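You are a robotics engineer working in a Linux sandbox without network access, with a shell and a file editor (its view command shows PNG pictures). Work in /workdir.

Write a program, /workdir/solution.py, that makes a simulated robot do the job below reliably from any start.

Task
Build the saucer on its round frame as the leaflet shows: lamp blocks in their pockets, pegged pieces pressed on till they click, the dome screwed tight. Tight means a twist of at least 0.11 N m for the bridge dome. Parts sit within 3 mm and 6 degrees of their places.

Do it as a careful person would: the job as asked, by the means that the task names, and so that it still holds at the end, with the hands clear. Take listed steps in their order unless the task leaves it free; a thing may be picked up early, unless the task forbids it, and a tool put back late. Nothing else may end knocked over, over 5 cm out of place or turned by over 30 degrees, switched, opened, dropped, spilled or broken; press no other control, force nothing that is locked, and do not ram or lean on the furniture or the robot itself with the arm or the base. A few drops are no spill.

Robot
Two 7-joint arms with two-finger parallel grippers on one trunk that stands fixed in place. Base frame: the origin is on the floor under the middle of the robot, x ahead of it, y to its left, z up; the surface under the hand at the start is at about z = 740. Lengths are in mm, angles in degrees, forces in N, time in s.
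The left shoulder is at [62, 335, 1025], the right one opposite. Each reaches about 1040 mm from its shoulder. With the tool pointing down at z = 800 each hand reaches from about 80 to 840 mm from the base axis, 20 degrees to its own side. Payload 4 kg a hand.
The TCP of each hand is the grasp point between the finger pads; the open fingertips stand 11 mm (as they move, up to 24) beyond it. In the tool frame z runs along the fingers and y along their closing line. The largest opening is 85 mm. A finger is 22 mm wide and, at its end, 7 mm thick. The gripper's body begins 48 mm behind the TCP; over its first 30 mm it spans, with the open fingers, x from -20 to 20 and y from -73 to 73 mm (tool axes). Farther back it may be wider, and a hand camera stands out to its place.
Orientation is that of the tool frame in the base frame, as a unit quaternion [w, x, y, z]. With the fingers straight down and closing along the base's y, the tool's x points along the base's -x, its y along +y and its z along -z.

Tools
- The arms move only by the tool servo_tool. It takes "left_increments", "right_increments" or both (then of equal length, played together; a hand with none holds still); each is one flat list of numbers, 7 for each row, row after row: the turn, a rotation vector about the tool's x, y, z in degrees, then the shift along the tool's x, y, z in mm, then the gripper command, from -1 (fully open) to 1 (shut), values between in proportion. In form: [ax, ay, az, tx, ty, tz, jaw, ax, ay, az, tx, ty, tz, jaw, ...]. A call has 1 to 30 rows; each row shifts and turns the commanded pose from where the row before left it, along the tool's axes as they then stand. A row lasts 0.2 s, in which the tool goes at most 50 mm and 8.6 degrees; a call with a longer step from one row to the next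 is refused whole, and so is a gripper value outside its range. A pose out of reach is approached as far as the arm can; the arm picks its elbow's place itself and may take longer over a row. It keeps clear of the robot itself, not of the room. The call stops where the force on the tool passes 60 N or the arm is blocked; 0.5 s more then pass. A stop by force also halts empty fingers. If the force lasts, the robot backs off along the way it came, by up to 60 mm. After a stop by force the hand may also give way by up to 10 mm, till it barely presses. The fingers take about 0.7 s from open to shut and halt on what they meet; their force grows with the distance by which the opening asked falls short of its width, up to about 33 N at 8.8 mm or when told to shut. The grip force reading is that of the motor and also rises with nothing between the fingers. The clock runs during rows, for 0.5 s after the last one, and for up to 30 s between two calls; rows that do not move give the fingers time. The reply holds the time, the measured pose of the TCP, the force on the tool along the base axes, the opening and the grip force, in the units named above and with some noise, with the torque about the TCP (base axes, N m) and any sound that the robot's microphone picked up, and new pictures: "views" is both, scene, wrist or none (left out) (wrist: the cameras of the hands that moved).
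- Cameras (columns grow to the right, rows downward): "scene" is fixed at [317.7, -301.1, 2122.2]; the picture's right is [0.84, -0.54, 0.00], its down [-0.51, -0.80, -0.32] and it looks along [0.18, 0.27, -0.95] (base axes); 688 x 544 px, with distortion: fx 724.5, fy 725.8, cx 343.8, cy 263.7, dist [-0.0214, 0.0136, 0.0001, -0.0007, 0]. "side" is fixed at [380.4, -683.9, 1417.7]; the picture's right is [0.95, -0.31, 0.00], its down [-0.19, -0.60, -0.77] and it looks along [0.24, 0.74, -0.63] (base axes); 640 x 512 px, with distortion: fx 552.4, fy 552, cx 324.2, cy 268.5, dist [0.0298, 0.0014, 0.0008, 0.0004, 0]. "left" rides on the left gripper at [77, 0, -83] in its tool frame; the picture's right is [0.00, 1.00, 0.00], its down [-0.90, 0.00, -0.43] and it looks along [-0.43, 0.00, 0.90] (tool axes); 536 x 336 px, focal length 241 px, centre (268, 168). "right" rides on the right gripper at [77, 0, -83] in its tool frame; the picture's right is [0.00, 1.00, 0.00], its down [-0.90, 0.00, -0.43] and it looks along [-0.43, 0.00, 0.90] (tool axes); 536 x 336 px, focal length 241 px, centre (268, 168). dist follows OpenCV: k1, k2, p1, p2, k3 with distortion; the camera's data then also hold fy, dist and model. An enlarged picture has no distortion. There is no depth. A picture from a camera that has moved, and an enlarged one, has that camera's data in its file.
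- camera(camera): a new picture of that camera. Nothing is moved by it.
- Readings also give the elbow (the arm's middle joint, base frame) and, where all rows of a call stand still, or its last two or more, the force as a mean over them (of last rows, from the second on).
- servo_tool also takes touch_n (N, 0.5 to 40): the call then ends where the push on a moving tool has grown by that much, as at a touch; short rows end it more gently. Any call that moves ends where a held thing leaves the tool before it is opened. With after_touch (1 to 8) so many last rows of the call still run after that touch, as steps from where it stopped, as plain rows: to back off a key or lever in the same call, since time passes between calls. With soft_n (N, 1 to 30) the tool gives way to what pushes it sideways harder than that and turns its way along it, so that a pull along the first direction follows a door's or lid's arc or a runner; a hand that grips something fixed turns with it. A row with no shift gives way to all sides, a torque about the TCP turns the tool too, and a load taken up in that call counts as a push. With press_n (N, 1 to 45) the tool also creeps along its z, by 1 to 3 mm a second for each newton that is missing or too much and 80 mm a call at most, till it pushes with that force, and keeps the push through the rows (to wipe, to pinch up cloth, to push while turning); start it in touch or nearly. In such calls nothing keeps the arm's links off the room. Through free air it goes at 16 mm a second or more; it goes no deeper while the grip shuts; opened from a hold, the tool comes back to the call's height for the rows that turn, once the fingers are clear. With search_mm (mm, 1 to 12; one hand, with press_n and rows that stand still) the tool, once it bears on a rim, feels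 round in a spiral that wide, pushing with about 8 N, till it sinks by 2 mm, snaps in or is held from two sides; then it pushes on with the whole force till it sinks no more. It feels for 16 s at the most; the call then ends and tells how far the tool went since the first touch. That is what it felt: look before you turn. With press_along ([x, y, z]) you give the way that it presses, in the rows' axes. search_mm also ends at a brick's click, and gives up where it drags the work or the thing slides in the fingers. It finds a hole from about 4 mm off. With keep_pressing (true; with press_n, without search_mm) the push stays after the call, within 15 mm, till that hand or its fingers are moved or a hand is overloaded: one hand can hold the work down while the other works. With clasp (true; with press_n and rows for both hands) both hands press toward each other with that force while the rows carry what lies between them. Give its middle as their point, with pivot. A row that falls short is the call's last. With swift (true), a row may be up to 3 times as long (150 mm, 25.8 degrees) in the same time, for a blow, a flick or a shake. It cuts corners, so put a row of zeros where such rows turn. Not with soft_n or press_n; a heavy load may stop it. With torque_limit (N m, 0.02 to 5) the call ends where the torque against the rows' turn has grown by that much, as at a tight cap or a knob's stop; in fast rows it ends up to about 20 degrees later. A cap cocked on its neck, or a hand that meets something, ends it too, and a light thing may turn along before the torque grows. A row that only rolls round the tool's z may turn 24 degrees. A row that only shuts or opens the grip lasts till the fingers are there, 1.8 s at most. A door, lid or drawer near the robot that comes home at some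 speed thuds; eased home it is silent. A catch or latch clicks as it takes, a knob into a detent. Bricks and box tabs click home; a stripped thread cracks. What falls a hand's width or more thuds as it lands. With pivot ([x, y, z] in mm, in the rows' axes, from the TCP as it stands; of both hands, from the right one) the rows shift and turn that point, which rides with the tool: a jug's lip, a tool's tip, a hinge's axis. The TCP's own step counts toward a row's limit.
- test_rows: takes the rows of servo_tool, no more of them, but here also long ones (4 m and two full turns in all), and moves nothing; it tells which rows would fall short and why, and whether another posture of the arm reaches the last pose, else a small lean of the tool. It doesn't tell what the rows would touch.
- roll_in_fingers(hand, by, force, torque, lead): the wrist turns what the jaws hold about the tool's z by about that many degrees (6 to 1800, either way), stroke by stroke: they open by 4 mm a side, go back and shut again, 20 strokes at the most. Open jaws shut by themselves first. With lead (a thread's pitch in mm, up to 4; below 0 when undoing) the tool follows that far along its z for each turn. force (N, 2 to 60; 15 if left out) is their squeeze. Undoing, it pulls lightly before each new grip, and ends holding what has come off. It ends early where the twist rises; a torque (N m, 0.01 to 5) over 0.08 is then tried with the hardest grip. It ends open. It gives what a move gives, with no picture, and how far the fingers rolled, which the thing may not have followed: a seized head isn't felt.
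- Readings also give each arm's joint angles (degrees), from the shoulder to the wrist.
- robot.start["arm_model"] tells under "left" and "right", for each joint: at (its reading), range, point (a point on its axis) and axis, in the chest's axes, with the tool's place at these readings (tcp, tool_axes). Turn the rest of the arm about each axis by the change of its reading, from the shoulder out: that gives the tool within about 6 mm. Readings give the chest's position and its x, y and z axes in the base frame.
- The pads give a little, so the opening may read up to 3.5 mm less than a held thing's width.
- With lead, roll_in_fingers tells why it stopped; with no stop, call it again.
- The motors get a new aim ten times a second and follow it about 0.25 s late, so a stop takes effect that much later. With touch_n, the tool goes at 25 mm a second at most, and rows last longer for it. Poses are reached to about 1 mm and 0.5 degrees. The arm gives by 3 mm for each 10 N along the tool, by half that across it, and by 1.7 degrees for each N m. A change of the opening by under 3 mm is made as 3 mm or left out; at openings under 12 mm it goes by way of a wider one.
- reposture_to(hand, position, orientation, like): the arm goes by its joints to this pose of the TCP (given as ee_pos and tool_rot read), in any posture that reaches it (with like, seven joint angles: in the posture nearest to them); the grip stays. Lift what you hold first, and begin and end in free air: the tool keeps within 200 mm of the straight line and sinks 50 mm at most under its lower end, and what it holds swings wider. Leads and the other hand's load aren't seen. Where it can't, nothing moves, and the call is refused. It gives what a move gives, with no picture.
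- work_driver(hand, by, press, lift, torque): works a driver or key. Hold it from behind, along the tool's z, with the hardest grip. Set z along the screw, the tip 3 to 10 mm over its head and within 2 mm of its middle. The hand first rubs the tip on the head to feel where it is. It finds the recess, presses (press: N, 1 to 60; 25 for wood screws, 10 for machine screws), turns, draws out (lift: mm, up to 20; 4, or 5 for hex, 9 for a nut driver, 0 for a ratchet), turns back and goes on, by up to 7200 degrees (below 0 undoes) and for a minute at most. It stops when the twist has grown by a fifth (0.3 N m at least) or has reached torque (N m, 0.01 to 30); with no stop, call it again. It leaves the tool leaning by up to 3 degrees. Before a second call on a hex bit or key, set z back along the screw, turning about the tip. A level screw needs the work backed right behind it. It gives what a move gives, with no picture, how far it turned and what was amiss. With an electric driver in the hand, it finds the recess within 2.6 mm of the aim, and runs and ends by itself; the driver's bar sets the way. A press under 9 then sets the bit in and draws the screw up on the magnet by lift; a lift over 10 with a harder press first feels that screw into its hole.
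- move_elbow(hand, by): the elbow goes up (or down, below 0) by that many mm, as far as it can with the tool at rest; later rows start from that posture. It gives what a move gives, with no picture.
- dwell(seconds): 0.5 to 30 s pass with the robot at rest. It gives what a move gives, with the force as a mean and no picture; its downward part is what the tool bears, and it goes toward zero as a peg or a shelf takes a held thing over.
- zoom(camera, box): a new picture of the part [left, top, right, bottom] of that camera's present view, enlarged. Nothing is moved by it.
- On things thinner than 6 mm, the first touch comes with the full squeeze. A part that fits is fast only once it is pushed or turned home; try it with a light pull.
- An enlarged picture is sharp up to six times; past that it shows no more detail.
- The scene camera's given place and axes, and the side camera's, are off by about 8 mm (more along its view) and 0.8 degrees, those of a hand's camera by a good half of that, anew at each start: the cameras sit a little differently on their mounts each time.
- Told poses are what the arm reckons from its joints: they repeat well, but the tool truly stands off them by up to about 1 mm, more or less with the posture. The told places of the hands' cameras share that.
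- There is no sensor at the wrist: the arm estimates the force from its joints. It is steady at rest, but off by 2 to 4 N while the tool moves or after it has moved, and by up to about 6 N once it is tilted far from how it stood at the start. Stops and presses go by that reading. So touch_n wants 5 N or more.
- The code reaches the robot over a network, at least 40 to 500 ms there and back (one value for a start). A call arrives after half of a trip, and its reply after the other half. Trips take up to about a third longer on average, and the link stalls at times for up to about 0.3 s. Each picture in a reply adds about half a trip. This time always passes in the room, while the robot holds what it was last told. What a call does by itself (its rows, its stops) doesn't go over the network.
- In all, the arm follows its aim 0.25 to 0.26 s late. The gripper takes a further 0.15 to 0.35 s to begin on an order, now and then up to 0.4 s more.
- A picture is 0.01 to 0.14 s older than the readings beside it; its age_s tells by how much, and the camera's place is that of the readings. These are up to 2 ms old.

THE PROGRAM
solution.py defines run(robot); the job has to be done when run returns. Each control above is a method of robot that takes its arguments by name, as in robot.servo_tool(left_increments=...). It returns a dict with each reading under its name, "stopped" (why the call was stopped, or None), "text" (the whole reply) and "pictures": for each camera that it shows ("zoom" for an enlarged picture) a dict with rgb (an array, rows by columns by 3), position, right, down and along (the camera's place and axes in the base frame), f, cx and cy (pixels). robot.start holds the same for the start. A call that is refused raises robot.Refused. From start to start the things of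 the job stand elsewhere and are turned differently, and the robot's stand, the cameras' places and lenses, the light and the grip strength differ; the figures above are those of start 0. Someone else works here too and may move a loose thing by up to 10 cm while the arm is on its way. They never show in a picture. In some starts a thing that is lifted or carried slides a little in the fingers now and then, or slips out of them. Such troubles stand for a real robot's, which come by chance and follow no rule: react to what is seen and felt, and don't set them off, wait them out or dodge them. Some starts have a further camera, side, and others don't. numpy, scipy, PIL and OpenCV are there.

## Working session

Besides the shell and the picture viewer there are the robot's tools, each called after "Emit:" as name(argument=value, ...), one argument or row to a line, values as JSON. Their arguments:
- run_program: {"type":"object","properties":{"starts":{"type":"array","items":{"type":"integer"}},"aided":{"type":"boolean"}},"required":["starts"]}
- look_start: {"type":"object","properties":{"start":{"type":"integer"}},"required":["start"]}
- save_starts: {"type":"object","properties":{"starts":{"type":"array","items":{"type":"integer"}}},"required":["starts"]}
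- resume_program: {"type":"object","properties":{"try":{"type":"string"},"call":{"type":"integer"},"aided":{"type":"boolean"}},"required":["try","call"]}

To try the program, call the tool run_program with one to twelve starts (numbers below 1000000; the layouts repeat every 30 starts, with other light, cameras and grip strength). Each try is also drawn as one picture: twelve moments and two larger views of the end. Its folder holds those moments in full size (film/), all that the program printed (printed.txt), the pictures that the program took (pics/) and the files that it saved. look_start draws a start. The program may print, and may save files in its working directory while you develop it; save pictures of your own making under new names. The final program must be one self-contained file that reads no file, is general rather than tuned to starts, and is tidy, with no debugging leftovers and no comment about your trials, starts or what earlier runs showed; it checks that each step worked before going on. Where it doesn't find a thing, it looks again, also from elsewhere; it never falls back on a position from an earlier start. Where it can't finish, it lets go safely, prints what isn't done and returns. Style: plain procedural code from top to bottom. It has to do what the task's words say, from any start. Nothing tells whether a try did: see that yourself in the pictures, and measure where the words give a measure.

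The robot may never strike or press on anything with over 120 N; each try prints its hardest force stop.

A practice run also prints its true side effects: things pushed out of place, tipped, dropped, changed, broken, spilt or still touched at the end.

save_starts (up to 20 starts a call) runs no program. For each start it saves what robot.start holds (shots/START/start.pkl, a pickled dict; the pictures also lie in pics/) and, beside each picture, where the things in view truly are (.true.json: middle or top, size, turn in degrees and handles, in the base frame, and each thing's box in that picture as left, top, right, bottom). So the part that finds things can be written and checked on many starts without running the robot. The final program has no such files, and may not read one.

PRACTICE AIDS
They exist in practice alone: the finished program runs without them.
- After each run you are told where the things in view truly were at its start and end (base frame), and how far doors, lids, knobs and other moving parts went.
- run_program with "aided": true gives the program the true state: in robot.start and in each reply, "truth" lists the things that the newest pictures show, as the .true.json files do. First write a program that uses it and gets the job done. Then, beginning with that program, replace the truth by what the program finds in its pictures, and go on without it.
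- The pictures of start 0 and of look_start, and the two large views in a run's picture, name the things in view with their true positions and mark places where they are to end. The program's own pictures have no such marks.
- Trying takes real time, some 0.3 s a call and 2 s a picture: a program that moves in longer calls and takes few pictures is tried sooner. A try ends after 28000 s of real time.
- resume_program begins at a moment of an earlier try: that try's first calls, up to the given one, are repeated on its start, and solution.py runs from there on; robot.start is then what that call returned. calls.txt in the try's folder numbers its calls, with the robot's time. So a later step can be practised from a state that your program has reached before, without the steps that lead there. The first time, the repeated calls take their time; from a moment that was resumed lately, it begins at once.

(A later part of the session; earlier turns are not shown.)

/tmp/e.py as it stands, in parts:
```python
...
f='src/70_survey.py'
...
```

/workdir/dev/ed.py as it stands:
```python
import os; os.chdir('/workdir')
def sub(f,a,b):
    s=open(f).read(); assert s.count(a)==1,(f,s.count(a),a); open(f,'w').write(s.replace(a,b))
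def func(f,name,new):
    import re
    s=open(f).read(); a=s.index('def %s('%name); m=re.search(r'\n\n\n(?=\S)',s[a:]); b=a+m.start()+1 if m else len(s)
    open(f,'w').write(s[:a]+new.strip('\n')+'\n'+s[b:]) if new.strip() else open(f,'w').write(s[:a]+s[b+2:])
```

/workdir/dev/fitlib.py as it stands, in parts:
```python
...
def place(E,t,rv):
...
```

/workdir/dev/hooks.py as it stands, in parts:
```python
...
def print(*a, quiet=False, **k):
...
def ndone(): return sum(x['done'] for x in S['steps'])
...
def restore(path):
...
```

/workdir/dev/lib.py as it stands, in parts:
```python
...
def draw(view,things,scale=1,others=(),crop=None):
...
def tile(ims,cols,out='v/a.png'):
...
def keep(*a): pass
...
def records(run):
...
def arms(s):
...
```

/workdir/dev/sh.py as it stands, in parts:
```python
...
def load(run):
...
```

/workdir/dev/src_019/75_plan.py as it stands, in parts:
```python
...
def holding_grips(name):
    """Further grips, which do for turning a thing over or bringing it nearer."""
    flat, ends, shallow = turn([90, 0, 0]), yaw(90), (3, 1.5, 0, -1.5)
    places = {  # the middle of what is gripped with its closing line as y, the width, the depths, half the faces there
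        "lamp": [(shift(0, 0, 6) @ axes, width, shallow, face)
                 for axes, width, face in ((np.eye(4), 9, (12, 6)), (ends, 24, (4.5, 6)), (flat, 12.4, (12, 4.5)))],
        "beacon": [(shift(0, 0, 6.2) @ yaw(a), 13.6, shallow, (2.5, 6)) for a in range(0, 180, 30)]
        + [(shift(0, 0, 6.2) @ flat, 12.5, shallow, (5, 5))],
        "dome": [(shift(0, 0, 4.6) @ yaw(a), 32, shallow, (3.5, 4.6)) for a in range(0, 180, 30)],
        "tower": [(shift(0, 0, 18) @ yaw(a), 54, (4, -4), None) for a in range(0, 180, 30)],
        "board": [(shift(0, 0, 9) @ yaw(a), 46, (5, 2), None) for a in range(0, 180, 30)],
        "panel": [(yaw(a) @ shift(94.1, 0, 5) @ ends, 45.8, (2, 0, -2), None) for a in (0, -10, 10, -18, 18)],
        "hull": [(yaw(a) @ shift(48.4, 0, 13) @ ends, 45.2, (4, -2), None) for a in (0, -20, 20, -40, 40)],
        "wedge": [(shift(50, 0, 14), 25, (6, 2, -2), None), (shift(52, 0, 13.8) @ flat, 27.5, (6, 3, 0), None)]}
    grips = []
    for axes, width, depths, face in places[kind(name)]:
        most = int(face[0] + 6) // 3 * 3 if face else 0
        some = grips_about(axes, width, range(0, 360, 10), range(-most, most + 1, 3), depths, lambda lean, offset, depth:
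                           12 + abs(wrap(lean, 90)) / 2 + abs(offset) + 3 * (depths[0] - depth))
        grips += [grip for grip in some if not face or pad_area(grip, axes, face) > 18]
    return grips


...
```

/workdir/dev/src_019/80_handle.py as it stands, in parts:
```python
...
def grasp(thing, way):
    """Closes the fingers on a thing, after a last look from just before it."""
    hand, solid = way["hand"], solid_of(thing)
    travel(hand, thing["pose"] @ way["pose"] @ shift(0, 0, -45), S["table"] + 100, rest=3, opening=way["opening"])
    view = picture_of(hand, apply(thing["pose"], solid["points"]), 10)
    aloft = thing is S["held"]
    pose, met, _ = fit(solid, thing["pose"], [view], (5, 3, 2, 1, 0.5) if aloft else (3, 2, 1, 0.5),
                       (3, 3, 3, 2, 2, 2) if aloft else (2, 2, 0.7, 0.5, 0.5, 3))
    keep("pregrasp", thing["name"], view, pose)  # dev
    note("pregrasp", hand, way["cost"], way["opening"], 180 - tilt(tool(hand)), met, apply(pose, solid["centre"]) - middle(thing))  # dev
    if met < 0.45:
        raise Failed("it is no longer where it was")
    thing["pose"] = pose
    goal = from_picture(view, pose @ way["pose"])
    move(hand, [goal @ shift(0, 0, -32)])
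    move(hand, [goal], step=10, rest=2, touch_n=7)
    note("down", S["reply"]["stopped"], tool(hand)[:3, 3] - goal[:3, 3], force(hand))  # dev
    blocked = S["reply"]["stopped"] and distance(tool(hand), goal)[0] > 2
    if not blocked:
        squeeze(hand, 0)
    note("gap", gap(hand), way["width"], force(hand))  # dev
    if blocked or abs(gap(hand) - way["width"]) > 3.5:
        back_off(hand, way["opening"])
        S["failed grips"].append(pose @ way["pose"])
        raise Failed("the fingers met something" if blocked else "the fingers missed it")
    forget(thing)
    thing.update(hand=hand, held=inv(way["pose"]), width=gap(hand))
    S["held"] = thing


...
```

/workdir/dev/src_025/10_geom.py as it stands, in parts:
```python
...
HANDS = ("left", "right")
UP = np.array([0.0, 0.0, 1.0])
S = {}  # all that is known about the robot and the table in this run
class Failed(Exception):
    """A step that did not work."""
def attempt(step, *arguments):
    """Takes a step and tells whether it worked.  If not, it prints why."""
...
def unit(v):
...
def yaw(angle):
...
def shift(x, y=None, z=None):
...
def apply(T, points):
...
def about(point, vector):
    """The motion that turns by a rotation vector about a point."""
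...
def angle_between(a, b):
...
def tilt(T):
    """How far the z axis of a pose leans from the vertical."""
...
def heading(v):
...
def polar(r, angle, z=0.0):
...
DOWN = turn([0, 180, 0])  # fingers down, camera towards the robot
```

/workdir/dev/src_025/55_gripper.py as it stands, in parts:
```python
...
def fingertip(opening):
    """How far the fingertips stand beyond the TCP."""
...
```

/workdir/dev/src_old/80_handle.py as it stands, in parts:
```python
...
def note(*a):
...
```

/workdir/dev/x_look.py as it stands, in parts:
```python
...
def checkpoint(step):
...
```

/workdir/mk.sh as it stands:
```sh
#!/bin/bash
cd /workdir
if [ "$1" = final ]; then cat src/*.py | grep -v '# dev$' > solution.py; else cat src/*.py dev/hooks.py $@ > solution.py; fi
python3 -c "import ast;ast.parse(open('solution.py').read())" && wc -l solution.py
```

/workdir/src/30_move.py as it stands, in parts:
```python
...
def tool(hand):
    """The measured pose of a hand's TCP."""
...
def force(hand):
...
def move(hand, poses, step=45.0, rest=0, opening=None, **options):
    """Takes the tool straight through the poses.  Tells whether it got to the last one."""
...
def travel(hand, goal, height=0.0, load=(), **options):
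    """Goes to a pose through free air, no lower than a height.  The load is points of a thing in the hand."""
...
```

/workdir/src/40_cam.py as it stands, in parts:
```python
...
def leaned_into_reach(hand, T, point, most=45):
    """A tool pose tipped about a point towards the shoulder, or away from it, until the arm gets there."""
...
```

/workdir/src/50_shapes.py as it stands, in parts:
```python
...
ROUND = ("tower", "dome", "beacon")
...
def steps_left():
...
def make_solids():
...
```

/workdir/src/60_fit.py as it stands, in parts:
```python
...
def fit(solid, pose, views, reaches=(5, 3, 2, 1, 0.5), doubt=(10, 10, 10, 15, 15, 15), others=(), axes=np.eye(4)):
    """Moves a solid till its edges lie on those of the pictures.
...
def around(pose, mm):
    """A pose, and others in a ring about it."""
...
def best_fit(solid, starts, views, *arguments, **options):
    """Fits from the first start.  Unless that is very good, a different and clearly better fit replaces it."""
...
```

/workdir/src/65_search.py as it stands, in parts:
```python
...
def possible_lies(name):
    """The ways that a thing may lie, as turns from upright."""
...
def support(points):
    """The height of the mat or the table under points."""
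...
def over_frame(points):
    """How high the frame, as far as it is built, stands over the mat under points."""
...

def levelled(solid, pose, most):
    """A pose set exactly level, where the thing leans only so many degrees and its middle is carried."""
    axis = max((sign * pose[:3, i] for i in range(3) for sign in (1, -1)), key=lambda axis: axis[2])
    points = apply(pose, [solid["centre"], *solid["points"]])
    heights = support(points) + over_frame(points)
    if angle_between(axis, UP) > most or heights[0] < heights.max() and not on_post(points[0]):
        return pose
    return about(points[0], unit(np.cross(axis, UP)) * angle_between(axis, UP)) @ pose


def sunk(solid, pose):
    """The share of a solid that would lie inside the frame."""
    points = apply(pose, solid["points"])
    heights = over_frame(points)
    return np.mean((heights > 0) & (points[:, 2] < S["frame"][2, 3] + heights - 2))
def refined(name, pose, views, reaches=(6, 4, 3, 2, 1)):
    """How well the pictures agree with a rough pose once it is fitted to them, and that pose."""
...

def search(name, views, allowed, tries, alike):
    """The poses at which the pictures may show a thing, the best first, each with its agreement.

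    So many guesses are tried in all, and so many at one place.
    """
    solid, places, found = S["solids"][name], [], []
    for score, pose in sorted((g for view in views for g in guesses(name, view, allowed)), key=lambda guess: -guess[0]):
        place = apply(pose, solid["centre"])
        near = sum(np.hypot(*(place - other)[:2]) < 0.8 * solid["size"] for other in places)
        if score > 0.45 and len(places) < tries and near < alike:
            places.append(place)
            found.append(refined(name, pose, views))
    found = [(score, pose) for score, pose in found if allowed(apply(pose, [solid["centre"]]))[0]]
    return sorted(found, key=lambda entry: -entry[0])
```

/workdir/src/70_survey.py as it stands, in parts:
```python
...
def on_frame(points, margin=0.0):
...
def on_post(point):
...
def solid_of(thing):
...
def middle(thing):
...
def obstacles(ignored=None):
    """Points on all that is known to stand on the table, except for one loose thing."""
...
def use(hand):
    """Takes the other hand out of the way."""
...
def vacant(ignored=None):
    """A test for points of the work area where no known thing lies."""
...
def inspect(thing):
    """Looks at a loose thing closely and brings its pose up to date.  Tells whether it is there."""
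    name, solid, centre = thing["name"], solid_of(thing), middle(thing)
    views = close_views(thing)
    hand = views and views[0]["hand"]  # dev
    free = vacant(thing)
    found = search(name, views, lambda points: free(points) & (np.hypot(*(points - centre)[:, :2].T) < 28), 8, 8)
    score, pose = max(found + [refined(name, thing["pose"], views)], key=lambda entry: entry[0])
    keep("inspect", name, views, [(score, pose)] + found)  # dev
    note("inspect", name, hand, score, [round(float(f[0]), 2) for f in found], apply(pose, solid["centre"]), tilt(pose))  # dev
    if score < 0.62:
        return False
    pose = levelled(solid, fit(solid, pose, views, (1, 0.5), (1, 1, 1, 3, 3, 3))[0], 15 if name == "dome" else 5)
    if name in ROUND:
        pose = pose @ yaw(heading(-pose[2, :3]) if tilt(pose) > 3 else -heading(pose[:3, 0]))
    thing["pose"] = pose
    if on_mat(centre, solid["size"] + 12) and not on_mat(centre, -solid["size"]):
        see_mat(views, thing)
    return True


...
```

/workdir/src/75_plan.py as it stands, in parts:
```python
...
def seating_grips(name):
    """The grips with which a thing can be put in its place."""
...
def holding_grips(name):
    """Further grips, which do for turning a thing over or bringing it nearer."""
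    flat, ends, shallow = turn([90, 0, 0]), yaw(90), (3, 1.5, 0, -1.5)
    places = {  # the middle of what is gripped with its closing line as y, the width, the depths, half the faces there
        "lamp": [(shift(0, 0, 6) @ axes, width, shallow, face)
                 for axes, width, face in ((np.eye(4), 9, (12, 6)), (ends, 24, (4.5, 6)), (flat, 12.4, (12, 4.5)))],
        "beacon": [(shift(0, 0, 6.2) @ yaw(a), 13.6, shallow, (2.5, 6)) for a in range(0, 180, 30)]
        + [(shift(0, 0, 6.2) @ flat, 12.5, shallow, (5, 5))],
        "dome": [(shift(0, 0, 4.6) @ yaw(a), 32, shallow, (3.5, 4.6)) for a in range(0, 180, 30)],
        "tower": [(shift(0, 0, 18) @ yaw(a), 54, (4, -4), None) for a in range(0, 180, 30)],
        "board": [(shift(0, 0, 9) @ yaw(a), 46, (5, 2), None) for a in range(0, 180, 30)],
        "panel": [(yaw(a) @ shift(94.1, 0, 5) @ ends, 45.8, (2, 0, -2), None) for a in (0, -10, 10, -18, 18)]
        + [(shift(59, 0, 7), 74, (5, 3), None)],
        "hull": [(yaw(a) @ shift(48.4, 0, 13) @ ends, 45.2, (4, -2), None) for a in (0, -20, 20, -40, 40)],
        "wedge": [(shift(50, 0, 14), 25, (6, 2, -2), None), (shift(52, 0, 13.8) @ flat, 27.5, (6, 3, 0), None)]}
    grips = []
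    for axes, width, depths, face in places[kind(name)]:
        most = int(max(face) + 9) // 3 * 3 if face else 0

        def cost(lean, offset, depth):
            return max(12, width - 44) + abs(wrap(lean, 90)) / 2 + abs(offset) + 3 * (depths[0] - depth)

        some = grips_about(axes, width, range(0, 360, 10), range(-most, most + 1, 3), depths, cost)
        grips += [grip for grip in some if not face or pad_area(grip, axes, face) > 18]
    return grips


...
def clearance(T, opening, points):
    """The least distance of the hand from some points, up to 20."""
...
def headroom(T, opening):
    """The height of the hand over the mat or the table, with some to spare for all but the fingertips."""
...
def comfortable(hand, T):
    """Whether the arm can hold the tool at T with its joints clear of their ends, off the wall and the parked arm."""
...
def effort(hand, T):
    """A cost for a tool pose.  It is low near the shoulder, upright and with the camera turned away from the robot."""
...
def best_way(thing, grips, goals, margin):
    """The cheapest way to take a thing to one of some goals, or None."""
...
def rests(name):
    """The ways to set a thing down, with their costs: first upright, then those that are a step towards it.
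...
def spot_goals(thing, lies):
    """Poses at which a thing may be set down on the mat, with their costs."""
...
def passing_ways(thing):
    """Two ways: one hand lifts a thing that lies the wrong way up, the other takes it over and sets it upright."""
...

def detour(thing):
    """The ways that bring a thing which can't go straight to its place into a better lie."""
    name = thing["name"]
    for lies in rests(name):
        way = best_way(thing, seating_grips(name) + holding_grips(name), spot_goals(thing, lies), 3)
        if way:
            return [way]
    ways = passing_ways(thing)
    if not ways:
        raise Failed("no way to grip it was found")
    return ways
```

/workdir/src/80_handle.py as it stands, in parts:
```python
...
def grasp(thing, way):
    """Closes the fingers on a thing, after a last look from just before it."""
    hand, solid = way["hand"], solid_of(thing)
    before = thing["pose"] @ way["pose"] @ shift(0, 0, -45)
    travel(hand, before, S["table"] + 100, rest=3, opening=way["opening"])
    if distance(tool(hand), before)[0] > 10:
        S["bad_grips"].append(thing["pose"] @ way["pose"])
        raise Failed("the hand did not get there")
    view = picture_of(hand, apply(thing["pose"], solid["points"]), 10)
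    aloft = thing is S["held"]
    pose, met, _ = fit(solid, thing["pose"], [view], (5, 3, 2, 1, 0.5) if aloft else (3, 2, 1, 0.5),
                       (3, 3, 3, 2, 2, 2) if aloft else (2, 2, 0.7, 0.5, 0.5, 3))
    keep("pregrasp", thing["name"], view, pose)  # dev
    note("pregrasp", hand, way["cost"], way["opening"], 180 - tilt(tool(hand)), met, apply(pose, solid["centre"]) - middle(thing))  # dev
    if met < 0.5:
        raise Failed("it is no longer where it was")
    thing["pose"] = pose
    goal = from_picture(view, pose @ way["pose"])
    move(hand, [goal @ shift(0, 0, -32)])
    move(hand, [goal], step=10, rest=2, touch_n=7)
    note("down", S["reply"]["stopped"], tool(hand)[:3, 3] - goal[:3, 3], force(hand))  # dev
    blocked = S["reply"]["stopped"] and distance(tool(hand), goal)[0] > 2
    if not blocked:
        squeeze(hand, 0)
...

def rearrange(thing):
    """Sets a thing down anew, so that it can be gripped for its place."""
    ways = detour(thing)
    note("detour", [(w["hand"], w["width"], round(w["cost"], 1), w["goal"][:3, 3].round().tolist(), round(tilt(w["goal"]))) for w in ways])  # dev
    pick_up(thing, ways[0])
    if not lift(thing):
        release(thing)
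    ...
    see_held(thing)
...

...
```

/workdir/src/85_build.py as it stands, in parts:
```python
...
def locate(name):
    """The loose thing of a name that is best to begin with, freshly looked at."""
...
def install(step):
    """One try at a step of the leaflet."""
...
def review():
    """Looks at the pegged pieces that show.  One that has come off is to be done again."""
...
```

View /workdir/v/a.png

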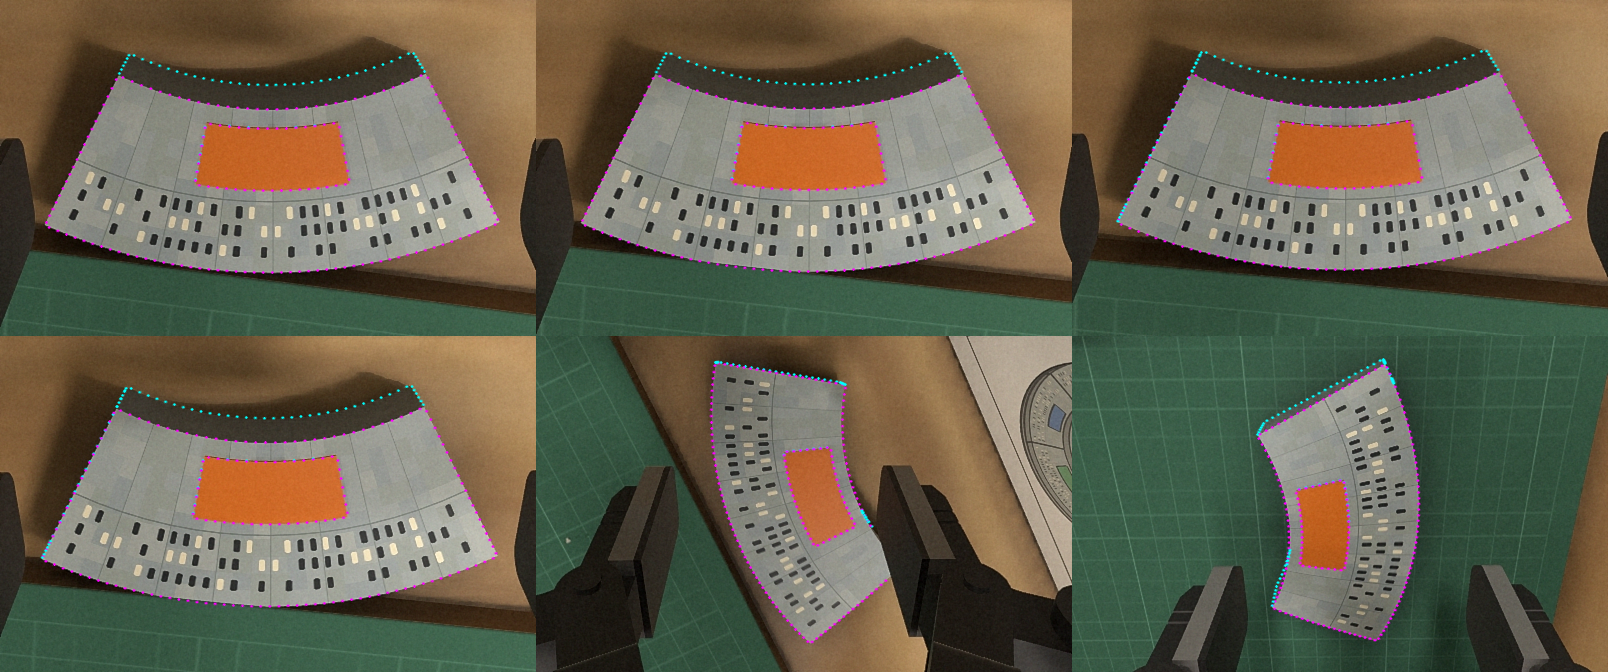

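```bash
cd /workdir && python3 - <<'EOF'
exec(open('dev/ed.py').read())
# no grip across the slanted ends
sub('src/75_plan.py', '''for a in (0, -10, 10, -18, 18)]
        + [(shift(59, 0, 7), 74, (5, 3), None)],''', '''for a in (0, -10, 10, -18, 18)],''')
func('src/75_plan.py', 'detour', '''
def detour(thing):
    """The ways that bring a thing which can't go straight to its place into a better lie, or None."""
    name = thing["name"]
    for lies in rests(name):
        way = best_way(thing, seating_grips(name) + holding_grips(name), spot_goals(thing, lies), 3)
        if way:
            return [way]
    return passing_ways(thing)


def sliding_way(thing):
    """A hand, its pose on top of a thing that is hemmed in, and the stroke that gives the thing the most room."""
    centre, points, known = middle(thing), apply(thing["pose"], solid_of(thing)["points"]), obstacles(thing)
    top = points[np.hypot(*(points - centre)[:, :2].T) < 10, 2].max()
    others, free = cKDTree(known[:, :2]), vacant(thing)

    def room(stroke):
        return np.sqrt(others.query((points + stroke)[:, :2])[0].clip(0, 20)).mean()

    strokes = [polar(12, angle) for angle in range(0, 360, 30)]
    strokes = [stroke for stroke in strokes if room(stroke) > room(0) and free(centre + 2 * stroke[None])[0]]
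    for stroke, ahead in itertools.product(sorted(strokes, key=room, reverse=True), (0, 3, 6)):
        spot = np.array([*(centre + ahead * unit(stroke))[:2], top])
        tips = [shift(spot) @ yaw(heading(stroke) + side) @ DOWN @ shift(0, 0, -fingertip(0)) for side in (90, -90)]
        options = [(hand, leaned_into_reach(hand, T, spot, 30)) for hand in HANDS for T in tips]
        for hand, T in sorted(options, key=lambda option: effort(*option)):
            if headroom(T, 0) > 0 and clearance(T, 0, known) > 1 and comfortable(hand, shift(stroke) @ T):
                return hand, T, stroke
    raise Failed("no way to grip it was found")
''')
sub('src/80_handle.py', '''def rearrange(thing):
    """Sets a thing down anew, so that it can be gripped for its place."""
    ways = detour(thing)
''', '''def slide(thing):
    """Draws a thing a little way along under the shut fingers."""
    hand, T, stroke = sliding_way(thing)
    use(hand)
    travel(hand, shift(0, 0, 15) @ T, S["table"] + 100, rest=3, opening=0)
    move(hand, [shift(0, 0, -4) @ T], step=2, rest=1, touch_n=5)
    note("slide", hand, stroke, 180 - tilt(T), S["reply"]["stopped"], tool(hand)[:3, 3] - T[:3, 3], force(hand))  # dev
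    move(hand, [shift(stroke) @ S["aim"][hand]], step=2, rest=1, press_n=6, press_along=(-T[2, :3]).tolist())
    note("slid", S["reply"]["stopped"], tool(hand)[:3, 3] - T[:3, 3], force(hand))  # dev
    move(hand, [shift(0, 0, 40) @ tool(hand)], step=10, rest=1)
    thing["pose"] = shift(stroke) @ thing["pose"]


def rearrange(thing):
    """Sets a thing down anew, or at least slides it clear, so that it can be gripped for its place."""
    ways = detour(thing)
    if not ways:
        return slide(thing)
''')
# last look
sub('src/80_handle.py', '''    aloft = thing is S["held"]
    pose, met, _ = fit(solid, thing["pose"], [view], (5, 3, 2, 1, 0.5) if aloft else (3, 2, 1, 0.5),
                       (3, 3, 3, 2, 2, 2) if aloft else (2, 2, 0.7, 0.5, 0.5, 3))
''', '''    aloft = thing is S["held"]
    pose, met, _ = best_fit(solid, around(thing["pose"], 2.5), [view], (5, 3, 2, 1, 0.5) if aloft else (3, 2, 1, 0.5),
                            (3, 3, 3, 2, 2, 2) if aloft else (2, 2, 0.7, 0.5, 0.5, 3))
''')
func('src/65_search.py', 'levelled', '''
def levelled(solid, pose, most):
    """A pose set level and close on what it lies on, where it leans only so many degrees and its middle is carried."""
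    axis = max((sign * pose[:3, i] for i in range(3) for sign in (1, -1)), key=lambda axis: axis[2])
    points = apply(pose, [solid["centre"], *solid["points"]])
    heights = support(points) + over_frame(points)
    if angle_between(axis, UP) > most or heights[0] < heights.max() and not on_post(points[0]):
        return pose
    pose = about(points[0], unit(np.cross(axis, UP)) * angle_between(axis, UP)) @ pose
    above = apply(pose, solid["points"])[:, 2].min() - heights[0]
    if abs(above) > 5.5 or on_frame(points[0]):
        return pose
    return shift(0, 0, np.clip(above, -1, 1.5) - above) @ pose
''')
sub('src/65_search.py', '''def search(name, views''', '''def other_lies(name, pose):
    """Poses with the same middle, for each way that a thing may lie and all round."""
    centre = S["solids"][name]["centre"]
    return [shift(apply(pose, centre)) @ yaw(spin) @ lie @ shift(-centre) for lie in possible_lies(name)
            for spin in range(0, 360, 360 if name in ROUND and tilt(lie) < 1 else 30)]


def search(name, views''')
sub('src/70_survey.py', '''    keep("inspect", name, views, [(score, pose)] + found)  # dev
''', '''    if 0.45 < score < 0.75:
        found = [refined(name, start, views) for start in other_lies(name, pose)]
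        note("other lies", score, max(f[0] for f in found))  # dev
        score, pose = max([(score, pose)] + [entry for entry in found if entry[0] > 0.75], key=lambda entry: entry[0])
    keep("inspect", name, views, [(score, pose)] + found)  # dev
''')
EOF
cat > dev/t46.py <<'EOF'
exec(open('dev/lib.py').read())
for run in sys.argv[1:]:
    make_solids(); restore(f'runs/{run}/cp00.pkl'); arms(int(run.split('start')[1])); done=0
    R=records(run); last={}
    for r in R:
        if r[0] in('inspect','pregrasp') and r[-1]['done']!=done:
            done=r[-1]['done']; restore(f'runs/{run}/cp%02d.pkl'%done)
        if r[0]=='inspect':
            name,views=r[1:3]; score,pose=r[3][0]; solid=S['solids'][name]
            if .45<score<.75:
                t=time.process_time()
                s2,p2=max([refined(name,st,views) for st in other_lies(name,pose)],key=lambda e:e[0])
                print(run,name,'%.2f -> %.2f'%(score,s2),apply(pose,solid['centre']),'tilt %.0f -> %.0f'%(tilt(pose),tilt(p2)),'moved %.1f'%np.linalg.norm(apply(pose,solid['centre'])-apply(p2,solid['centre'])),'cpu %.1f'%(time.process_time()-t))
                if s2>.75: score,pose=s2,p2
            if score>.62: last[name]=levelled(solid,fit(solid,pose,views,(1,.5),(1,1,1,3,3,3))[0],15 if name=='dome' else 5)
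        if r[0]=='pregrasp' and r[1] in last:
            name,view,old=r[1:4]; solid=S['solids'][name]
            m0=fit(solid,old,[view],(.5,),(.1,.1,.1,.1,.1,.1))[1]
            p,m,_=best_fit(solid,around(last[name],2.5),[view],(3,2,1,.5),(2,2,.7,.5,.5,3))
            d=apply(p,solid['centre'])-apply(old,solid['centre'])
            if abs(m-m0)>.07 or np.linalg.norm(d)>1 or m<.6: print('    pregrasp',run,name,'%.2f -> %.2f'%(m0,m),d, 'z %.1f'%apply(p,solid['centre'])[2])
EOF
(OMP_NUM_THREADS=1 python3 dev/t46.py 027_start302 027_start464 027_start592 > /tmp/a.txt 2>&1 &) ; OMP_NUM_THREADS=1 python3 dev/t46.py 027_start497 027_start623 027_start655 026_start31 > /tmp/b.txt 2>&1; sleep 5; cat /tmp/a.txt /tmp/b.txt
```

```text
027_start302 wedge 0.66 -> 0.67 [ 569.07 -412.21  758.04] tilt 127 -> 127 moved 0.2 cpu 5.9
027_start302 lamp 0.70 -> 0.71 [397.3   68.66 756.92] tilt 4 -> 3 moved 1.4 cpu 1.6
    pregrasp 027_start302 lamp 0.21 -> 0.21 [-0.9   0.03 -2.8 ] z 746.1
027_start302 lamp 0.73 -> 0.73 [ 383.84 -104.75  760.54] tilt 1 -> 1 moved 0.0 cpu 1.6
    pregrasp 027_start302 lamp 0.97 -> 0.97 [-0.48 -0.   -0.89] z 756.2
027_start302 lamp 0.71 -> 0.70 [ 367.93 -215.77  745.26] tilt 91 -> 91 moved 0.0 cpu 1.6
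    pregrasp 027_start302 lamp 0.51 -> 0.51 [-0.42  0.09 -0.7 ] z 744.6
    pregrasp 027_start302 lamp 0.45 -> 0.57 [-0.23 -0.17 -0.38] z 754.2
    pregrasp 027_start302 lamp 0.60 -> 0.60 [0. 0. 0.] z 750.4
027_start302 lamp 0.46 -> 0.46 [358.45 -57.71 747.17] tilt 2 -> 2 moved 0.2 cpu 1.8
027_start302 wedge 0.71 -> 0.72 [ 568.28 -412.89  757.52] tilt 127 -> 127 moved 0.1 cpu 6.4
    pregrasp 027_start302 lamp 0.42 -> 0.74 [-0.06 -0.5  -2.83] z 754.6
    pregrasp 027_start302 lamp 0.44 -> 0.46 [ 0.85 -0.   -2.77] z 754.5
    pregrasp 027_start302 lamp 0.45 -> 0.94 [-2.58  1.46 -3.35] z 755.8
027_start302 wedge 0.73 -> 0.72 [ 568.14 -412.93  757.69] tilt 127 -> 126 moved 0.2 cpu 6.8
    pregrasp 027_start302 lamp 0.70 -> 0.91 [-0.25 -0.96 -3.02] z 755.9
027_start302 lamp 0.74 -> 0.76 [424.46 -39.59 758.13] tilt 5 -> 5 moved 0.7 cpu 1.7
    pregrasp 027_start302 lamp 0.83 -> 0.95 [-0.15  0.5  -1.93] z 756.0
027_start302 board 0.69 -> 0.69 [ 443.24 -287.26  757.77] tilt 0 -> 0 moved 0.0 cpu 3.9
    pregrasp 027_start302 yellow panel 0.95 -> 0.86 [ 0.08  0.05 -0.74] z 756.9
027_start302 wedge 0.67 -> 0.68 [ 567.79 -413.36  757.23] tilt 127 -> 127 moved 0.0 cpu 5.8
    pregrasp 027_start302 wedge 0.71 -> 0.15 [  98.03 -283.32 -152.32] z 757.1
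027_start302 beacon 0.67 -> 0.67 [758.95 -90.32 744.77] tilt 0 -> 0 moved 0.0 cpu 0.3
    pregrasp 027_start464 orange panel 0.95 -> 0.84 [-0.86  0.27 -1.35] z 747.0
    pregrasp 027_start464 orange panel 0.91 -> 0.93 [-0.22 -0.38 -1.2 ] z 747.2
    pregrasp 027_start592 blue panel 0.12 -> 0.12 [0. 0. 0.] z 754.3
027_start497 lamp 0.63 -> 0.83 [ 269.37 -271.9   751.66] tilt 85 -> 37 moved 0.5 cpu 1.9
027_start497 lamp 0.67 -> 0.87 [ 269.59 -271.91  751.78] tilt 84 -> 37 moved 0.4 cpu 1.7
    pregrasp 027_start497 lamp 0.40 -> 0.77 [ 0.19 -0.12 -0.42] z 751.4
027_start497 lamp 0.66 -> 0.86 [ 269.48 -271.8   751.51] tilt 84 -> 37 moved 0.3 cpu 1.7
    pregrasp 027_start497 lamp 0.42 -> 0.77 [-0.33 -0.38 -0.2 ] z 751.3
027_start497 lamp 0.65 -> 0.86 [ 269.46 -271.63  751.64] tilt 84 -> 37 moved 0.3 cpu 2.0
    pregrasp 027_start497 lamp 0.41 -> 0.77 [-0.15 -0.28 -0.26] z 751.4
027_start497 lamp 0.56 -> 0.87 [ 269.65 -271.12  750.88] tilt 90 -> 37 moved 0.7 cpu 2.0
027_start497 lamp 0.61 -> 0.64 [384.34 -85.12 764.52] tilt 98 -> 179 moved 3.6 cpu 2.1
027_start497 lamp 0.58 -> 0.61 [389.3  -90.17 767.85] tilt 89 -> 89 moved 1.5 cpu 2.0
027_start497 lamp 0.62 -> 0.85 [ 269.19 -271.84  751.32] tilt 85 -> 37 moved 0.4 cpu 1.8
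027_start497 lamp 0.54 -> 0.56 [534.76 -67.94 763.4 ] tilt 91 -> 94 moved 0.9 cpu 2.3
027_start497 lamp 0.63 -> 0.76 [384.41 -81.65 768.62] tilt 92 -> 96 moved 3.1 cpu 2.2
027_start497 lamp 0.58 -> 0.70 [384.63 -85.2  767.56] tilt 93 -> 178 moved 3.1 cpu 2.1
027_start623 lamp 0.65 -> 0.88 [489.45 109.26 760.88] tilt 7 -> 17 moved 2.2 cpu 1.8
    pregrasp 027_start623 lamp 0.58 -> 0.90 [0.49 2.09 1.86] z 762.8
    pregrasp 027_start623 lamp 0.57 -> 0.57 [0. 0. 0.] z 745.0
    pregrasp 027_start623 green panel 0.14 -> 0.13 [ 0.02 -0.04 -0.49] z 757.2
027_start655 lamp 0.70 -> 0.70 [ 368.91 -310.74  743.04] tilt 87 -> 87 moved 0.4 cpu 1.6
027_start655 lamp 0.74 -> 0.74 [ 368.86 -310.72  743.3 ] tilt 87 -> 87 moved 0.0 cpu 1.7
    pregrasp 027_start655 lamp 0.49 -> 0.49 [0. 0. 0.] z 753.2
026_start31 lamp 0.73 -> 0.73 [415.03 -55.9  744.99] tilt 86 -> 86 moved 0.0 cpu 1.6
```

```bash
cd /workdir && python3 - <<'EOF'
exec(open('dev/ed.py').read())
sub('src/65_search.py', '''    if abs(above) > 5.5 or on_frame(points[0]):
        return pose
    return shift(0, 0, np.clip(above, -1, 1.5) - above) @ pose''', '''    if solid["size"] < 20 and abs(above) < 5.5 and not on_frame(points[0]):
        pose = shift(0, 0, np.clip(above, -1.5, 1.5) - above) @ pose
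    return pose''')
sub('src/65_search.py', '''    """A pose set level and close on what it lies on, where it leans only so many degrees and its middle is carried."""''',
'''    """A pose set exactly level, where the thing leans only so many degrees and its middle is carried.

    A small thing, whose distance the pictures tell poorly, is also set close on what carries it.
    """''')
EOF
cat > dev/t47.py <<'EOF'
exec(open('dev/lib.py').read())
ims=[]
for run in sys.argv[1:]:
    make_solids(); restore(f'runs/{run}/cp00.pkl'); arms(int(run.split('start')[1])); done=0
    R=records(run); last={}
    for r in R:
        if r[0] in('inspect','pregrasp') and r[-1]['done']!=done:
            done=r[-1]['done']; restore(f'runs/{run}/cp%02d.pkl'%done)
        if done>5: break
        if r[0]=='inspect':
            name,views=r[1:3]; score,pose=r[3][0]; solid=S['solids'][name]
            if score>.62: last[name]=levelled(solid,fit(solid,pose,views,(1,.5),(1,1,1,3,3,3))[0],15 if name=='dome' else 5)
        if r[0]=='pregrasp' and r[1] in last:
            name,view,old=r[1:4]; solid=S['solids'][name]; P=last[name]; out=[]
            for starts,re,doubt in ((around(P,2.5),(3,2,1,.5),(2,2,.7,.5,.5,3)),(around(P,2.5),(3,2,1,.5),(2,2,1.2,.5,.5,3)),(around(P,2),(2,1,.5),(2,2,1.2,.5,.5,3))):
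                p,m,_=best_fit(solid,starts,[view],re,doubt)
                out.append('%.2f %s'%(m,np.round(apply(p,solid['centre'])-apply(P,solid['centre']),1)))
            print(run[-3:],' | '.join(out),'z %.1f'%apply(P,solid['centre'])[2])
            if m<.7: ims.append(draw(view,[(solid,p)],1,crop=(330,250)))
tile(ims,5)
EOF
OMP_NUM_THREADS=1 python3 dev/t47.py 027_start302 027_start655 027_start623
```

```text
302 0.21 [-0.5  0.   0. ] | 0.21 [-0.5  0.   0.1] | 0.21 [-0.5  0.   0.1] z 746.1
302 0.83 [ 0.9  1.8 -0.2] | 0.85 [ 0.7  1.7 -0.7] | 0.86 [ 0.7  1.7 -0.7] z 760.6
302 0.97 [-0.3  0.1  0.1] | 0.97 [-0.3  0.1  0.2] | 0.97 [-0.3  0.1  0.2] z 756.1
302 0.51 [-0.   1.1 -0. ] | 0.51 [-0.1  1.1 -0.1] | 0.51 [-0.1  1.1 -0.1] z 744.6
302 0.69 [-0.9 -0.  -0. ] | 0.69 [-0.8 -0.  -0. ] | 0.69 [-0.8 -0.  -0. ] z 751.5
302 0.96 [-0.5 -0.   0.1] | 0.96 [-0.4 -0.   0.3] | 0.96 [-0.4 -0.   0.3] z 756.1
302 0.57 [-1.2 -0.7 -0.2] | 0.75 [-1.4 -0.9 -0.5] | 0.75 [-1.7 -1.1 -0.1] z 754.4
302 0.60 [ 1.4 -0.4  0.1] | 0.60 [ 1.3 -0.4  0.4] | 0.60 [ 1.3 -0.4  0.4] z 750.3
302 0.93 [-0.3 -0.2  0.1] | 0.93 [-0.3 -0.1  0.2] | 0.93 [-0.3 -0.1  0.2] z 756.1
302 0.82 [-1.4 -1.7 -0.3] | 0.84 [-1.4 -1.5 -0.7] | 0.84 [-1.4 -1.5 -0.6] z 749.5
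302 0.74 [-1.9 -1.6 -0. ] | 0.74 [-1.9 -1.6 -0.1] | 0.74 [-1.8 -1.6 -0.2] z 754.6
302 0.88 [-0.3 -1.3 -0.2] | 0.89 [-0.3 -1.1 -0.5] | 0.89 [-0.3 -1.1 -0.5] z 747.2
302 0.46 [-0.8 -1.2 -0.1] | 0.51 [-0.8 -1.2 -0.4] | 0.76 [-1.5 -1.7 -0.4] z 754.6
302 0.74 [ 0.2 -2.  -0.1] | 0.74 [ 0.2 -2.  -0.1] | 0.74 [ 0.2 -2.  -0.1] z 753.4
302 0.94 [-2.5  0.9 -0.2] | 0.94 [-2.5  0.7 -0.6] | 0.94 [-2.5  0.8 -0.3] z 756.1
302 0.91 [-2.2  0.3 -0.2] | 0.91 [-2.3  0.2 -0.4] | 0.91 [-2.3  0.2 -0.3] z 756.1
302 0.83 [-0.6 -1.3 -0.2] | 0.85 [-0.5 -1.1 -0.7] | 0.85 [-0.5 -1.1 -0.7] z 758.1
655 0.96 [-0.1  0.3  0.2] | 0.96 [0.1 0.3 0.4] | 0.96 [0.1 0.3 0.4] z 754.1
655 0.96 [-0.7  0.5  0. ] | 0.96 [-0.7  0.5  0. ] | 0.96 [-0.7  0.5  0. ] z 745.2
655 0.97 [ 0.1 -0.6 -0.1] | 0.97 [ 0.1 -0.5 -0.2] | 0.97 [ 0.1 -0.5 -0.2] z 755.5
655 0.96 [-0.2  0.4 -0. ] | 0.96 [-0.2  0.4 -0.1] | 0.96 [-0.2  0.4 -0.1] z 755.8
655 0.84 [0.1 0.6 0. ] | 0.84 [0.1 0.6 0. ] | 0.84 [0.1 0.6 0. ] z 752.4
655 0.86 [ 0.   0.  -0.1] | 0.86 [-0.   0.  -0.2] | 0.86 [-0.   0.  -0.2] z 744.8
655 0.75 [-0.1  0.  -0. ] | 0.75 [-0.1  0.  -0. ] | 0.75 [-0.1  0.  -0. ] z 754.8
655 0.96 [-0.1 -1.3 -0.2] | 0.96 [-0.1 -1.1 -0.5] | 0.96 [-0.1 -1.1 -0.5] z 756.5
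655 0.73 [-0.1  0.6 -0. ] | 0.73 [-0.1  0.6 -0. ] | 0.73 [-0.1  0.6 -0. ] z 743.3
655 0.49 [0.8 1.3 0.2] | 0.50 [0.7 1.2 0.5] | 0.50 [0.7 1.2 0.5] z 752.9
655 0.77 [-0.1 -0.1 -0.1] | 0.77 [-0.1 -0.1 -0.3] | 0.77 [-0.1 -0.1 -0.3] z 755.0
655 0.97 [ 0.2 -1.2 -0.2] | 0.97 [ 0.2 -1.1 -0.4] | 0.97 [ 0.2 -1.1 -0.4] z 756.3
623 0.94 [-0.1 -0.1  0.1] | 0.94 [-0.  -0.1  0.2] | 0.94 [-0.  -0.1  0.2] z 756.6
623 0.88 [0.2 0.3 0. ] | 0.88 [0.2 0.3 0. ] | 0.88 [0.2 0.3 0. ] z 750.8
623 0.58 [-0.6 -0.5  0. ] | 0.58 [-0.6 -0.5  0.1] | 0.56 [-0.6 -0.4  0.1] z 760.9
623 0.57 [ 0.8 -0.2  0. ] | 0.56 [ 0.8 -0.2  0.1] | 0.56 [ 0.8 -0.2  0.1] z 745.0
623 0.74 [-0.2  0.2 -0. ] | 0.74 [-0.2  0.1 -0.1] | 0.74 [-0.2  0.1 -0.1] z 756.9
623 0.69 [ 0.2 -0.1 -0. ] | 0.69 [ 0.3 -0.1 -0. ] | 0.69 [ 0.3 -0.1 -0. ] z 745.2
623 0.97 [-0.1  0.1  0. ] | 0.97 [-0.1  0.1  0.1] | 0.97 [-0.1  0.1  0.1] z 757.0
623 0.70 [-0.6 -0.4 -0. ] | 0.70 [-0.6 -0.4 -0. ] | 0.70 [-0.6 -0.4 -0. ] z 745.4
623 0.95 [-0.3 -0.   0.1] | 0.95 [-0.3  0.   0.2] | 0.95 [-0.3  0.   0.2] z 755.4
623 0.68 [-0.1 -0.  -0. ] | 0.68 [-0.1 -0.  -0. ] | 0.68 [-0.1 -0.  -0. ] z 744.5
623 0.94 [-0.4  0.2  0. ] | 0.94 [-0.4  0.2  0.1] | 0.94 [-0.4  0.2  0.1] z 755.8
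623 0.74 [-0.2  0.1 -0.1] | 0.75 [-0.2  0.  -0.2] | 0.74 [-0.2  0.  -0.2] z 755.4
623 0.95 [-0.3 -1.6 -0.2] | 0.95 [-0.4 -1.5 -0.4] | 0.95 [-0.4 -1.5 -0.4] z 757.0
```

```bash
cd /workdir && python3 - <<'EOF'
exec(open('dev/ed.py').read())
sub('src/80_handle.py', '''    aloft = thing is S["held"]
    pose, met, _ = best_fit(solid, around(thing["pose"], 2.5), [view], (5, 3, 2, 1, 0.5) if aloft else (3, 2, 1, 0.5),
                            (3, 3, 3, 2, 2, 2) if aloft else (2, 2, 0.7, 0.5, 0.5, 3))
''', '''    if thing is S["held"]:
        pose, met, _ = fit(solid, thing["pose"], [view], (5, 3, 2, 1, 0.5), (3, 3, 3, 2, 2, 2))
    else:
        pose, met, _ = best_fit(solid, around(thing["pose"], 2), [view], (2, 1, 0.5), (2, 2, 1.2, 0.5, 0.5, 3))
''')
sub('src/80_handle.py', '''    if met < 0.5:
        raise Failed("it is no longer where it was")''', '''    if met < 0.45:
        raise Failed("it is no longer where it was")''')
EOF
ls dev; cat dev/only.py; grep -ln restore dev/*.py | head; head -3 runs/027_start464/calls.txt; grep -nE " 1019\.0| 1019 " runs/027_start464/calls.txt | head; grep -nE "569\.8" runs/027_start366/calls.txt | head -3
```

```text
ba.py
ba7.pkl
base.py
bias.py
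cols.pkl
ed.py
f1.py
f2.py
f3.py
f4.py
f5.py
fitlib.py
frame7.pkl
geo.py
hooks.py
kin.py
lib.py
lint.py
m1.py
main_a.py
main_b.py
main_c.py
main_survey.py
mem.py
mets.py
only.py
ortho.py
pf.py
pf2.py
pr2.py
presses.py
q1.py
replay_held.py
resume.py
sh.py
sits.py
src_019
src_023
src_025
src_old
sum.sh
t1.py
t10.py
t11.py
t12.py
t13.py
t14.py
t2.py
t20.py
t21.py
t22.py
t23.py
t24.py
t25.py
t26.py
t3.py
t30.py
t31.py
t4.py
t40.py
t41.py
t42.py
t43.py
t44.py
t45.py
t46.py
t47.py
t5.py
t6.py
t7.py
t8.py
t9.py
tile.py
x_look.py
x_press.py
x_review.py
x_screw.py
x_unscrew.py
x_wiggle.py

all_steps=steps
def steps():
    a=all_steps(); first=[x for n in FIRST for x in a if x['name']==n]
    rest=[x for x in a if x['name'] not in FIRST]
    for x in rest: x['chances']=0
    return first+rest
dev/hooks.py
dev/mem.py
dev/resume.py
dev/t11.py
dev/t2.py
dev/t26.py
dev/t3.py
dev/t4.py
dev/t40.py
dev/t41.py
1 1.9 s move_elbow
2 8.7 s servo_tool
3 11.2 s move_elbow
421:421 1019.0 s servo_tool
275:275 569.8 s servo_tool
```

```bash
cd /workdir && cat dev/resume.py; sed -n 268,276p runs/027_start366/calls.txt; grep -E "^[0-9]+ lamp t" runs/027_start366/notes.txt
```

```text
def run(robot):
    S.clear(); restore(CP); S.update(robot=robot, reply={**dict(robot.start)})
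    for name, seat in steps()[len(S["done"]):][:NSTEPS]:
        checkpoint(name)
        if not install(name, seat):
            break
    for hand in HANDS:
        park(hand)
    print("left", [name for name, _ in steps()[len(S["done"]):]])
268 559.2 s servo_tool
269 559.4 s zoom
270 561.6 s servo_tool
271 561.7 s zoom
272 564.2 s servo_tool
273 565.7 s servo_tool
274 567.5 s servo_tool
275 569.8 s servo_tool
276 569.9 s zoom
0 lamp t 204.2 cpu 34
1 lamp t 237.2 cpu 37
2 lamp t 268.7 cpu 39
3 lamp t 302.4 cpu 41
4 lamp t 336.5 cpu 42
5 lamp t 569.8 cpu 54
```

```bash
cd /workdir && cat > dev/resume.py <<'EOF'

import glob
def run(robot):
    now = robot.start['time']
    files = [f for f in glob.glob('/workdir/runs/%s*/cp*.pkl' % FROM) if abs(pickle.load(open(f, 'rb'))['time'] - now) < 0.35]
    print(files, now)
    S.clear(); restore(files[0]); S.update(robot=robot, reply=dict(robot.start))
    last = ndone() + NSTEPS
    prepare()
    while steps_left() and steps_left()[0]["chances"] > 0 and ndone() < last:
        checkpoint(steps_left()[0])
        install(steps_left()[0])
        if S["popped"]:
            review()
    for hand in sorted(S["busy"]):
        attempt(park, hand)
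    print("done", ndone())
def prepare(): pass
EOF
cat > /tmp/cfg.py <<'EOF'
FROM='027'; NSTEPS=1; NOTES=1
def prepare():
    if steps_left()[0]['name']=='lamp':
        thing=locate('lamp'); print('way', detour(thing) is not None); slide(thing)
EOF
./mk.sh dev/resume.py /tmp/cfg.py
```

```text
2412 solution.py
```

Emit:
resume_program(
  try="027_start366",
  call=275,
)

```text
start 366: the program ran to its end; ended at 794 s after 101 calls; force stops 0; side effects: none; picture: runs/028_start366/film.png
truly, at the start (base frame, mm): window lamp block middle [351.0, 181.0, 756.0], turned 31.0 degrees; window lamp block middle [366.0, 144.0, 756.0], turned -141.0 degrees; window lamp block middle [317.0, 82.0, 744.0], turned -82.0 degrees; window lamp block middle [356.0, 39.0, 756.0], turned 0.0 degrees; window lamp block middle [317.0, 0.0, 744.0], turned 120.0 degrees; window lamp block middle [367.0, 99.0, 756.0], turned 3.0 degrees; bridge tower middle [545.0, -290.0, 768.0], turned -90.0 degrees; red hatch deck panel middle [488.0, 274.0, 757.0], turned -126.0 degrees; yellow hatch deck panel middle [355.0, 465.0, 757.0], turned 146.0 degrees; blue hatch deck panel middle [664.0, 466.0, 753.0], turned -56.0 degrees; green hatch deck panel middle [486.0, 418.0, 757.0], turned 64.0 degrees; orange hatch deck panel middle [642.0, 262.0, 757.0], turned -106.0 degrees; black hatch deck panel middle [390.0, 270.0, 757.0], turned -53.0 degrees; purple band hull piece middle [653.0, -223.0, 763.0], turned 79.0 degrees; white band hull piece middle [389.0, -171.0, 764.0], turned 62.0 degrees; teal band hull piece middle [515.0, -146.0, 764.0], turned -43.0 degrees
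truly, at the end (base frame, mm): window lamp block middle [511.0, 153.0, 759.0], turned 6.0 degrees; window lamp block middle [592.0, 120.0, 759.0], turned 130.0 degrees; window lamp block middle [510.0, -34.0, 759.0], turned 174.0 degrees; window lamp block middle [592.0, 0.0, 759.0], turned 51.0 degrees; window lamp block middle [437.0, 15.0, 759.0], turned -62.0 degrees; window lamp block middle [437.0, 105.0, 759.0], turned 62.0 degrees; bridge tower middle [545.0, -290.0, 768.0], turned -90.0 degrees; red hatch deck panel middle [488.0, 274.0, 757.0], turned -126.0 degrees; yellow hatch deck panel middle [355.0, 465.0, 757.0], turned 146.0 degrees; blue hatch deck panel middle [664.0, 466.0, 753.0], turned -55.0 degrees; green hatch deck panel middle [486.0, 418.0, 757.0], turned 64.0 degrees; orange hatch deck panel middle [642.0, 262.0, 757.0], turned -106.0 degrees; black hatch deck panel middle [390.0, 270.0, 757.0], turned -53.0 degrees; purple band hull piece middle [653.0, -223.0, 763.0], turned 79.0 degrees; white band hull piece middle [389.0, -171.0, 764.0], turned 62.0 degrees; teal band hull piece middle [515.0, -146.0, 764.0], turned -43.0 degrees
, -0.01, 0.32] [0.15, 2.34, -0.15]
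    held 24.1 0.87 [-0.27, -0.03, 0.24] [0.12, 0.36, -0.16]
    lowered None [0.04, 0.12, 0.62] [2.6, 0.7, 3.6] 62.3 25.0
    reposture_to right
    inspect lamp right 0.83 [0.83, 0.83, 0.62, 0.62, 0.48, 0.46, 0.41, 0.4] [370.75, -23.73, 756.44] 0.67
    sits 76.01 -2.23 28.42
    pregrasp right 0 25 0.26 0.26 [1.39, 0.06, 0.04]
lamp: it is no longer where it was
    inspect lamp right 0.26 [] [370.19, -22.76, 759.04] 174.74
    found frame 0.88 [518.08, 60.24, 748.76] 0.13 0.63
    found yellow panel 0.92 [357.64, 464.35, 754.41] 2.33
    found blue panel 0.95 [664.76, 460.7, 754.12] 12.3
    found red panel 0.95 [487.08, 272.34, 760.02] 0.93
    found orange panel 0.89 [643.88, 258.34, 757.03] 1.97
    found green panel 0.95 [487.07, 412.6, 757.89] 1.17
    found teal hull 0.76 [519.57, -145.48, 765.62] 0.32
    found purple hull 0.97 [649.69, -225.66, 763.2] 10.9
    found black panel 0.99 [389.32, 272.95, 759.2] 2.04
    found white hull 0.96 [388.85, -171.03, 763.85] 2.94
    found tower 0.89 [544.24, -289.73, 777.35] 0.31
    found board 0.85 [437.31, -324.56, 760.5] 0.4
    inspect dome right 0.82 [0.82, 0.79, 0.77, 0.74, 0.69, 0.67, 0.67, 0.56] [674.83, -56.3, 745.7] 1.29
    mat 0.72 [-0.34, -0.0]
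    found dome 0.68 [674.81, -56.39, 745.7] 0.0
    inspect beacon right 0.76 [0.76, 0.75, 0.54, 0.53, 0.52, 0.51, 0.48, 0.48] [654.8, -156.36, 746.22] 2.02
    mat 0.77 [0.24, 0.0]
    found beacon 0.66 [654.8, -156.35, 746.16] 0.0
    found wedge 0.95 [365.61, -350.28, 772.45] 1.1
    inspect lamp right 0.86 [0.86, 0.86, 0.63, 0.63, 0.47, 0.43, 0.42, 0.37] [447.69, -73.26, 755.65] 0.42
    found lamp 0.66 [447.69, -73.26, 755.65] 0.0
    inspect lamp right 0.86 [0.86, 0.61, 0.49, 0.47, 0.41, 0.41, 0.35, 0.33] [447.84, -73.49, 755.25] 0.22
    sits 89.98 -3.4 24.01
    pregrasp right 0 25 0.0 0.97 [-0.05, 0.59, 0.19]
    down None [0.01, -0.65, -0.07] [1.1, -1.4, 1.0]
    gap 8.9 9 [1.2, -1.5, 0.9]
    held 8.9 0.86 [-0.44, 0.0, -0.36] [-0.03, -0.73, 0.08]
    held 8.9 0.82 [-0.11, -0.05, 0.18] [0.02, 0.15, -0.11]
    frame 0.92 [0.69, 0.45, 0.13] 0.27
    room 2.63 True 0.58
    align 1.69 19.32 0.41
    held 8.9 0.8 [-0.05, 0.01, 0.18] [0.04, 0.39, -0.06]
    frame 0.91 [0.32, 0.09, -0.04] 0.22
    room 2.87 True 0.19
    align 0.3 7.77 0.6
    touch False [-0.0, 0.6, -0.83] [0.4, 3.0, -1.0] [] 782.5
    end [-0.0, 0.6, -0.83]
    frame 0.94 [-0.25, -0.09, 0.06] 0.23
    placed 0.99 1
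    sits 0.12 -0.47 0.26
done 6
```

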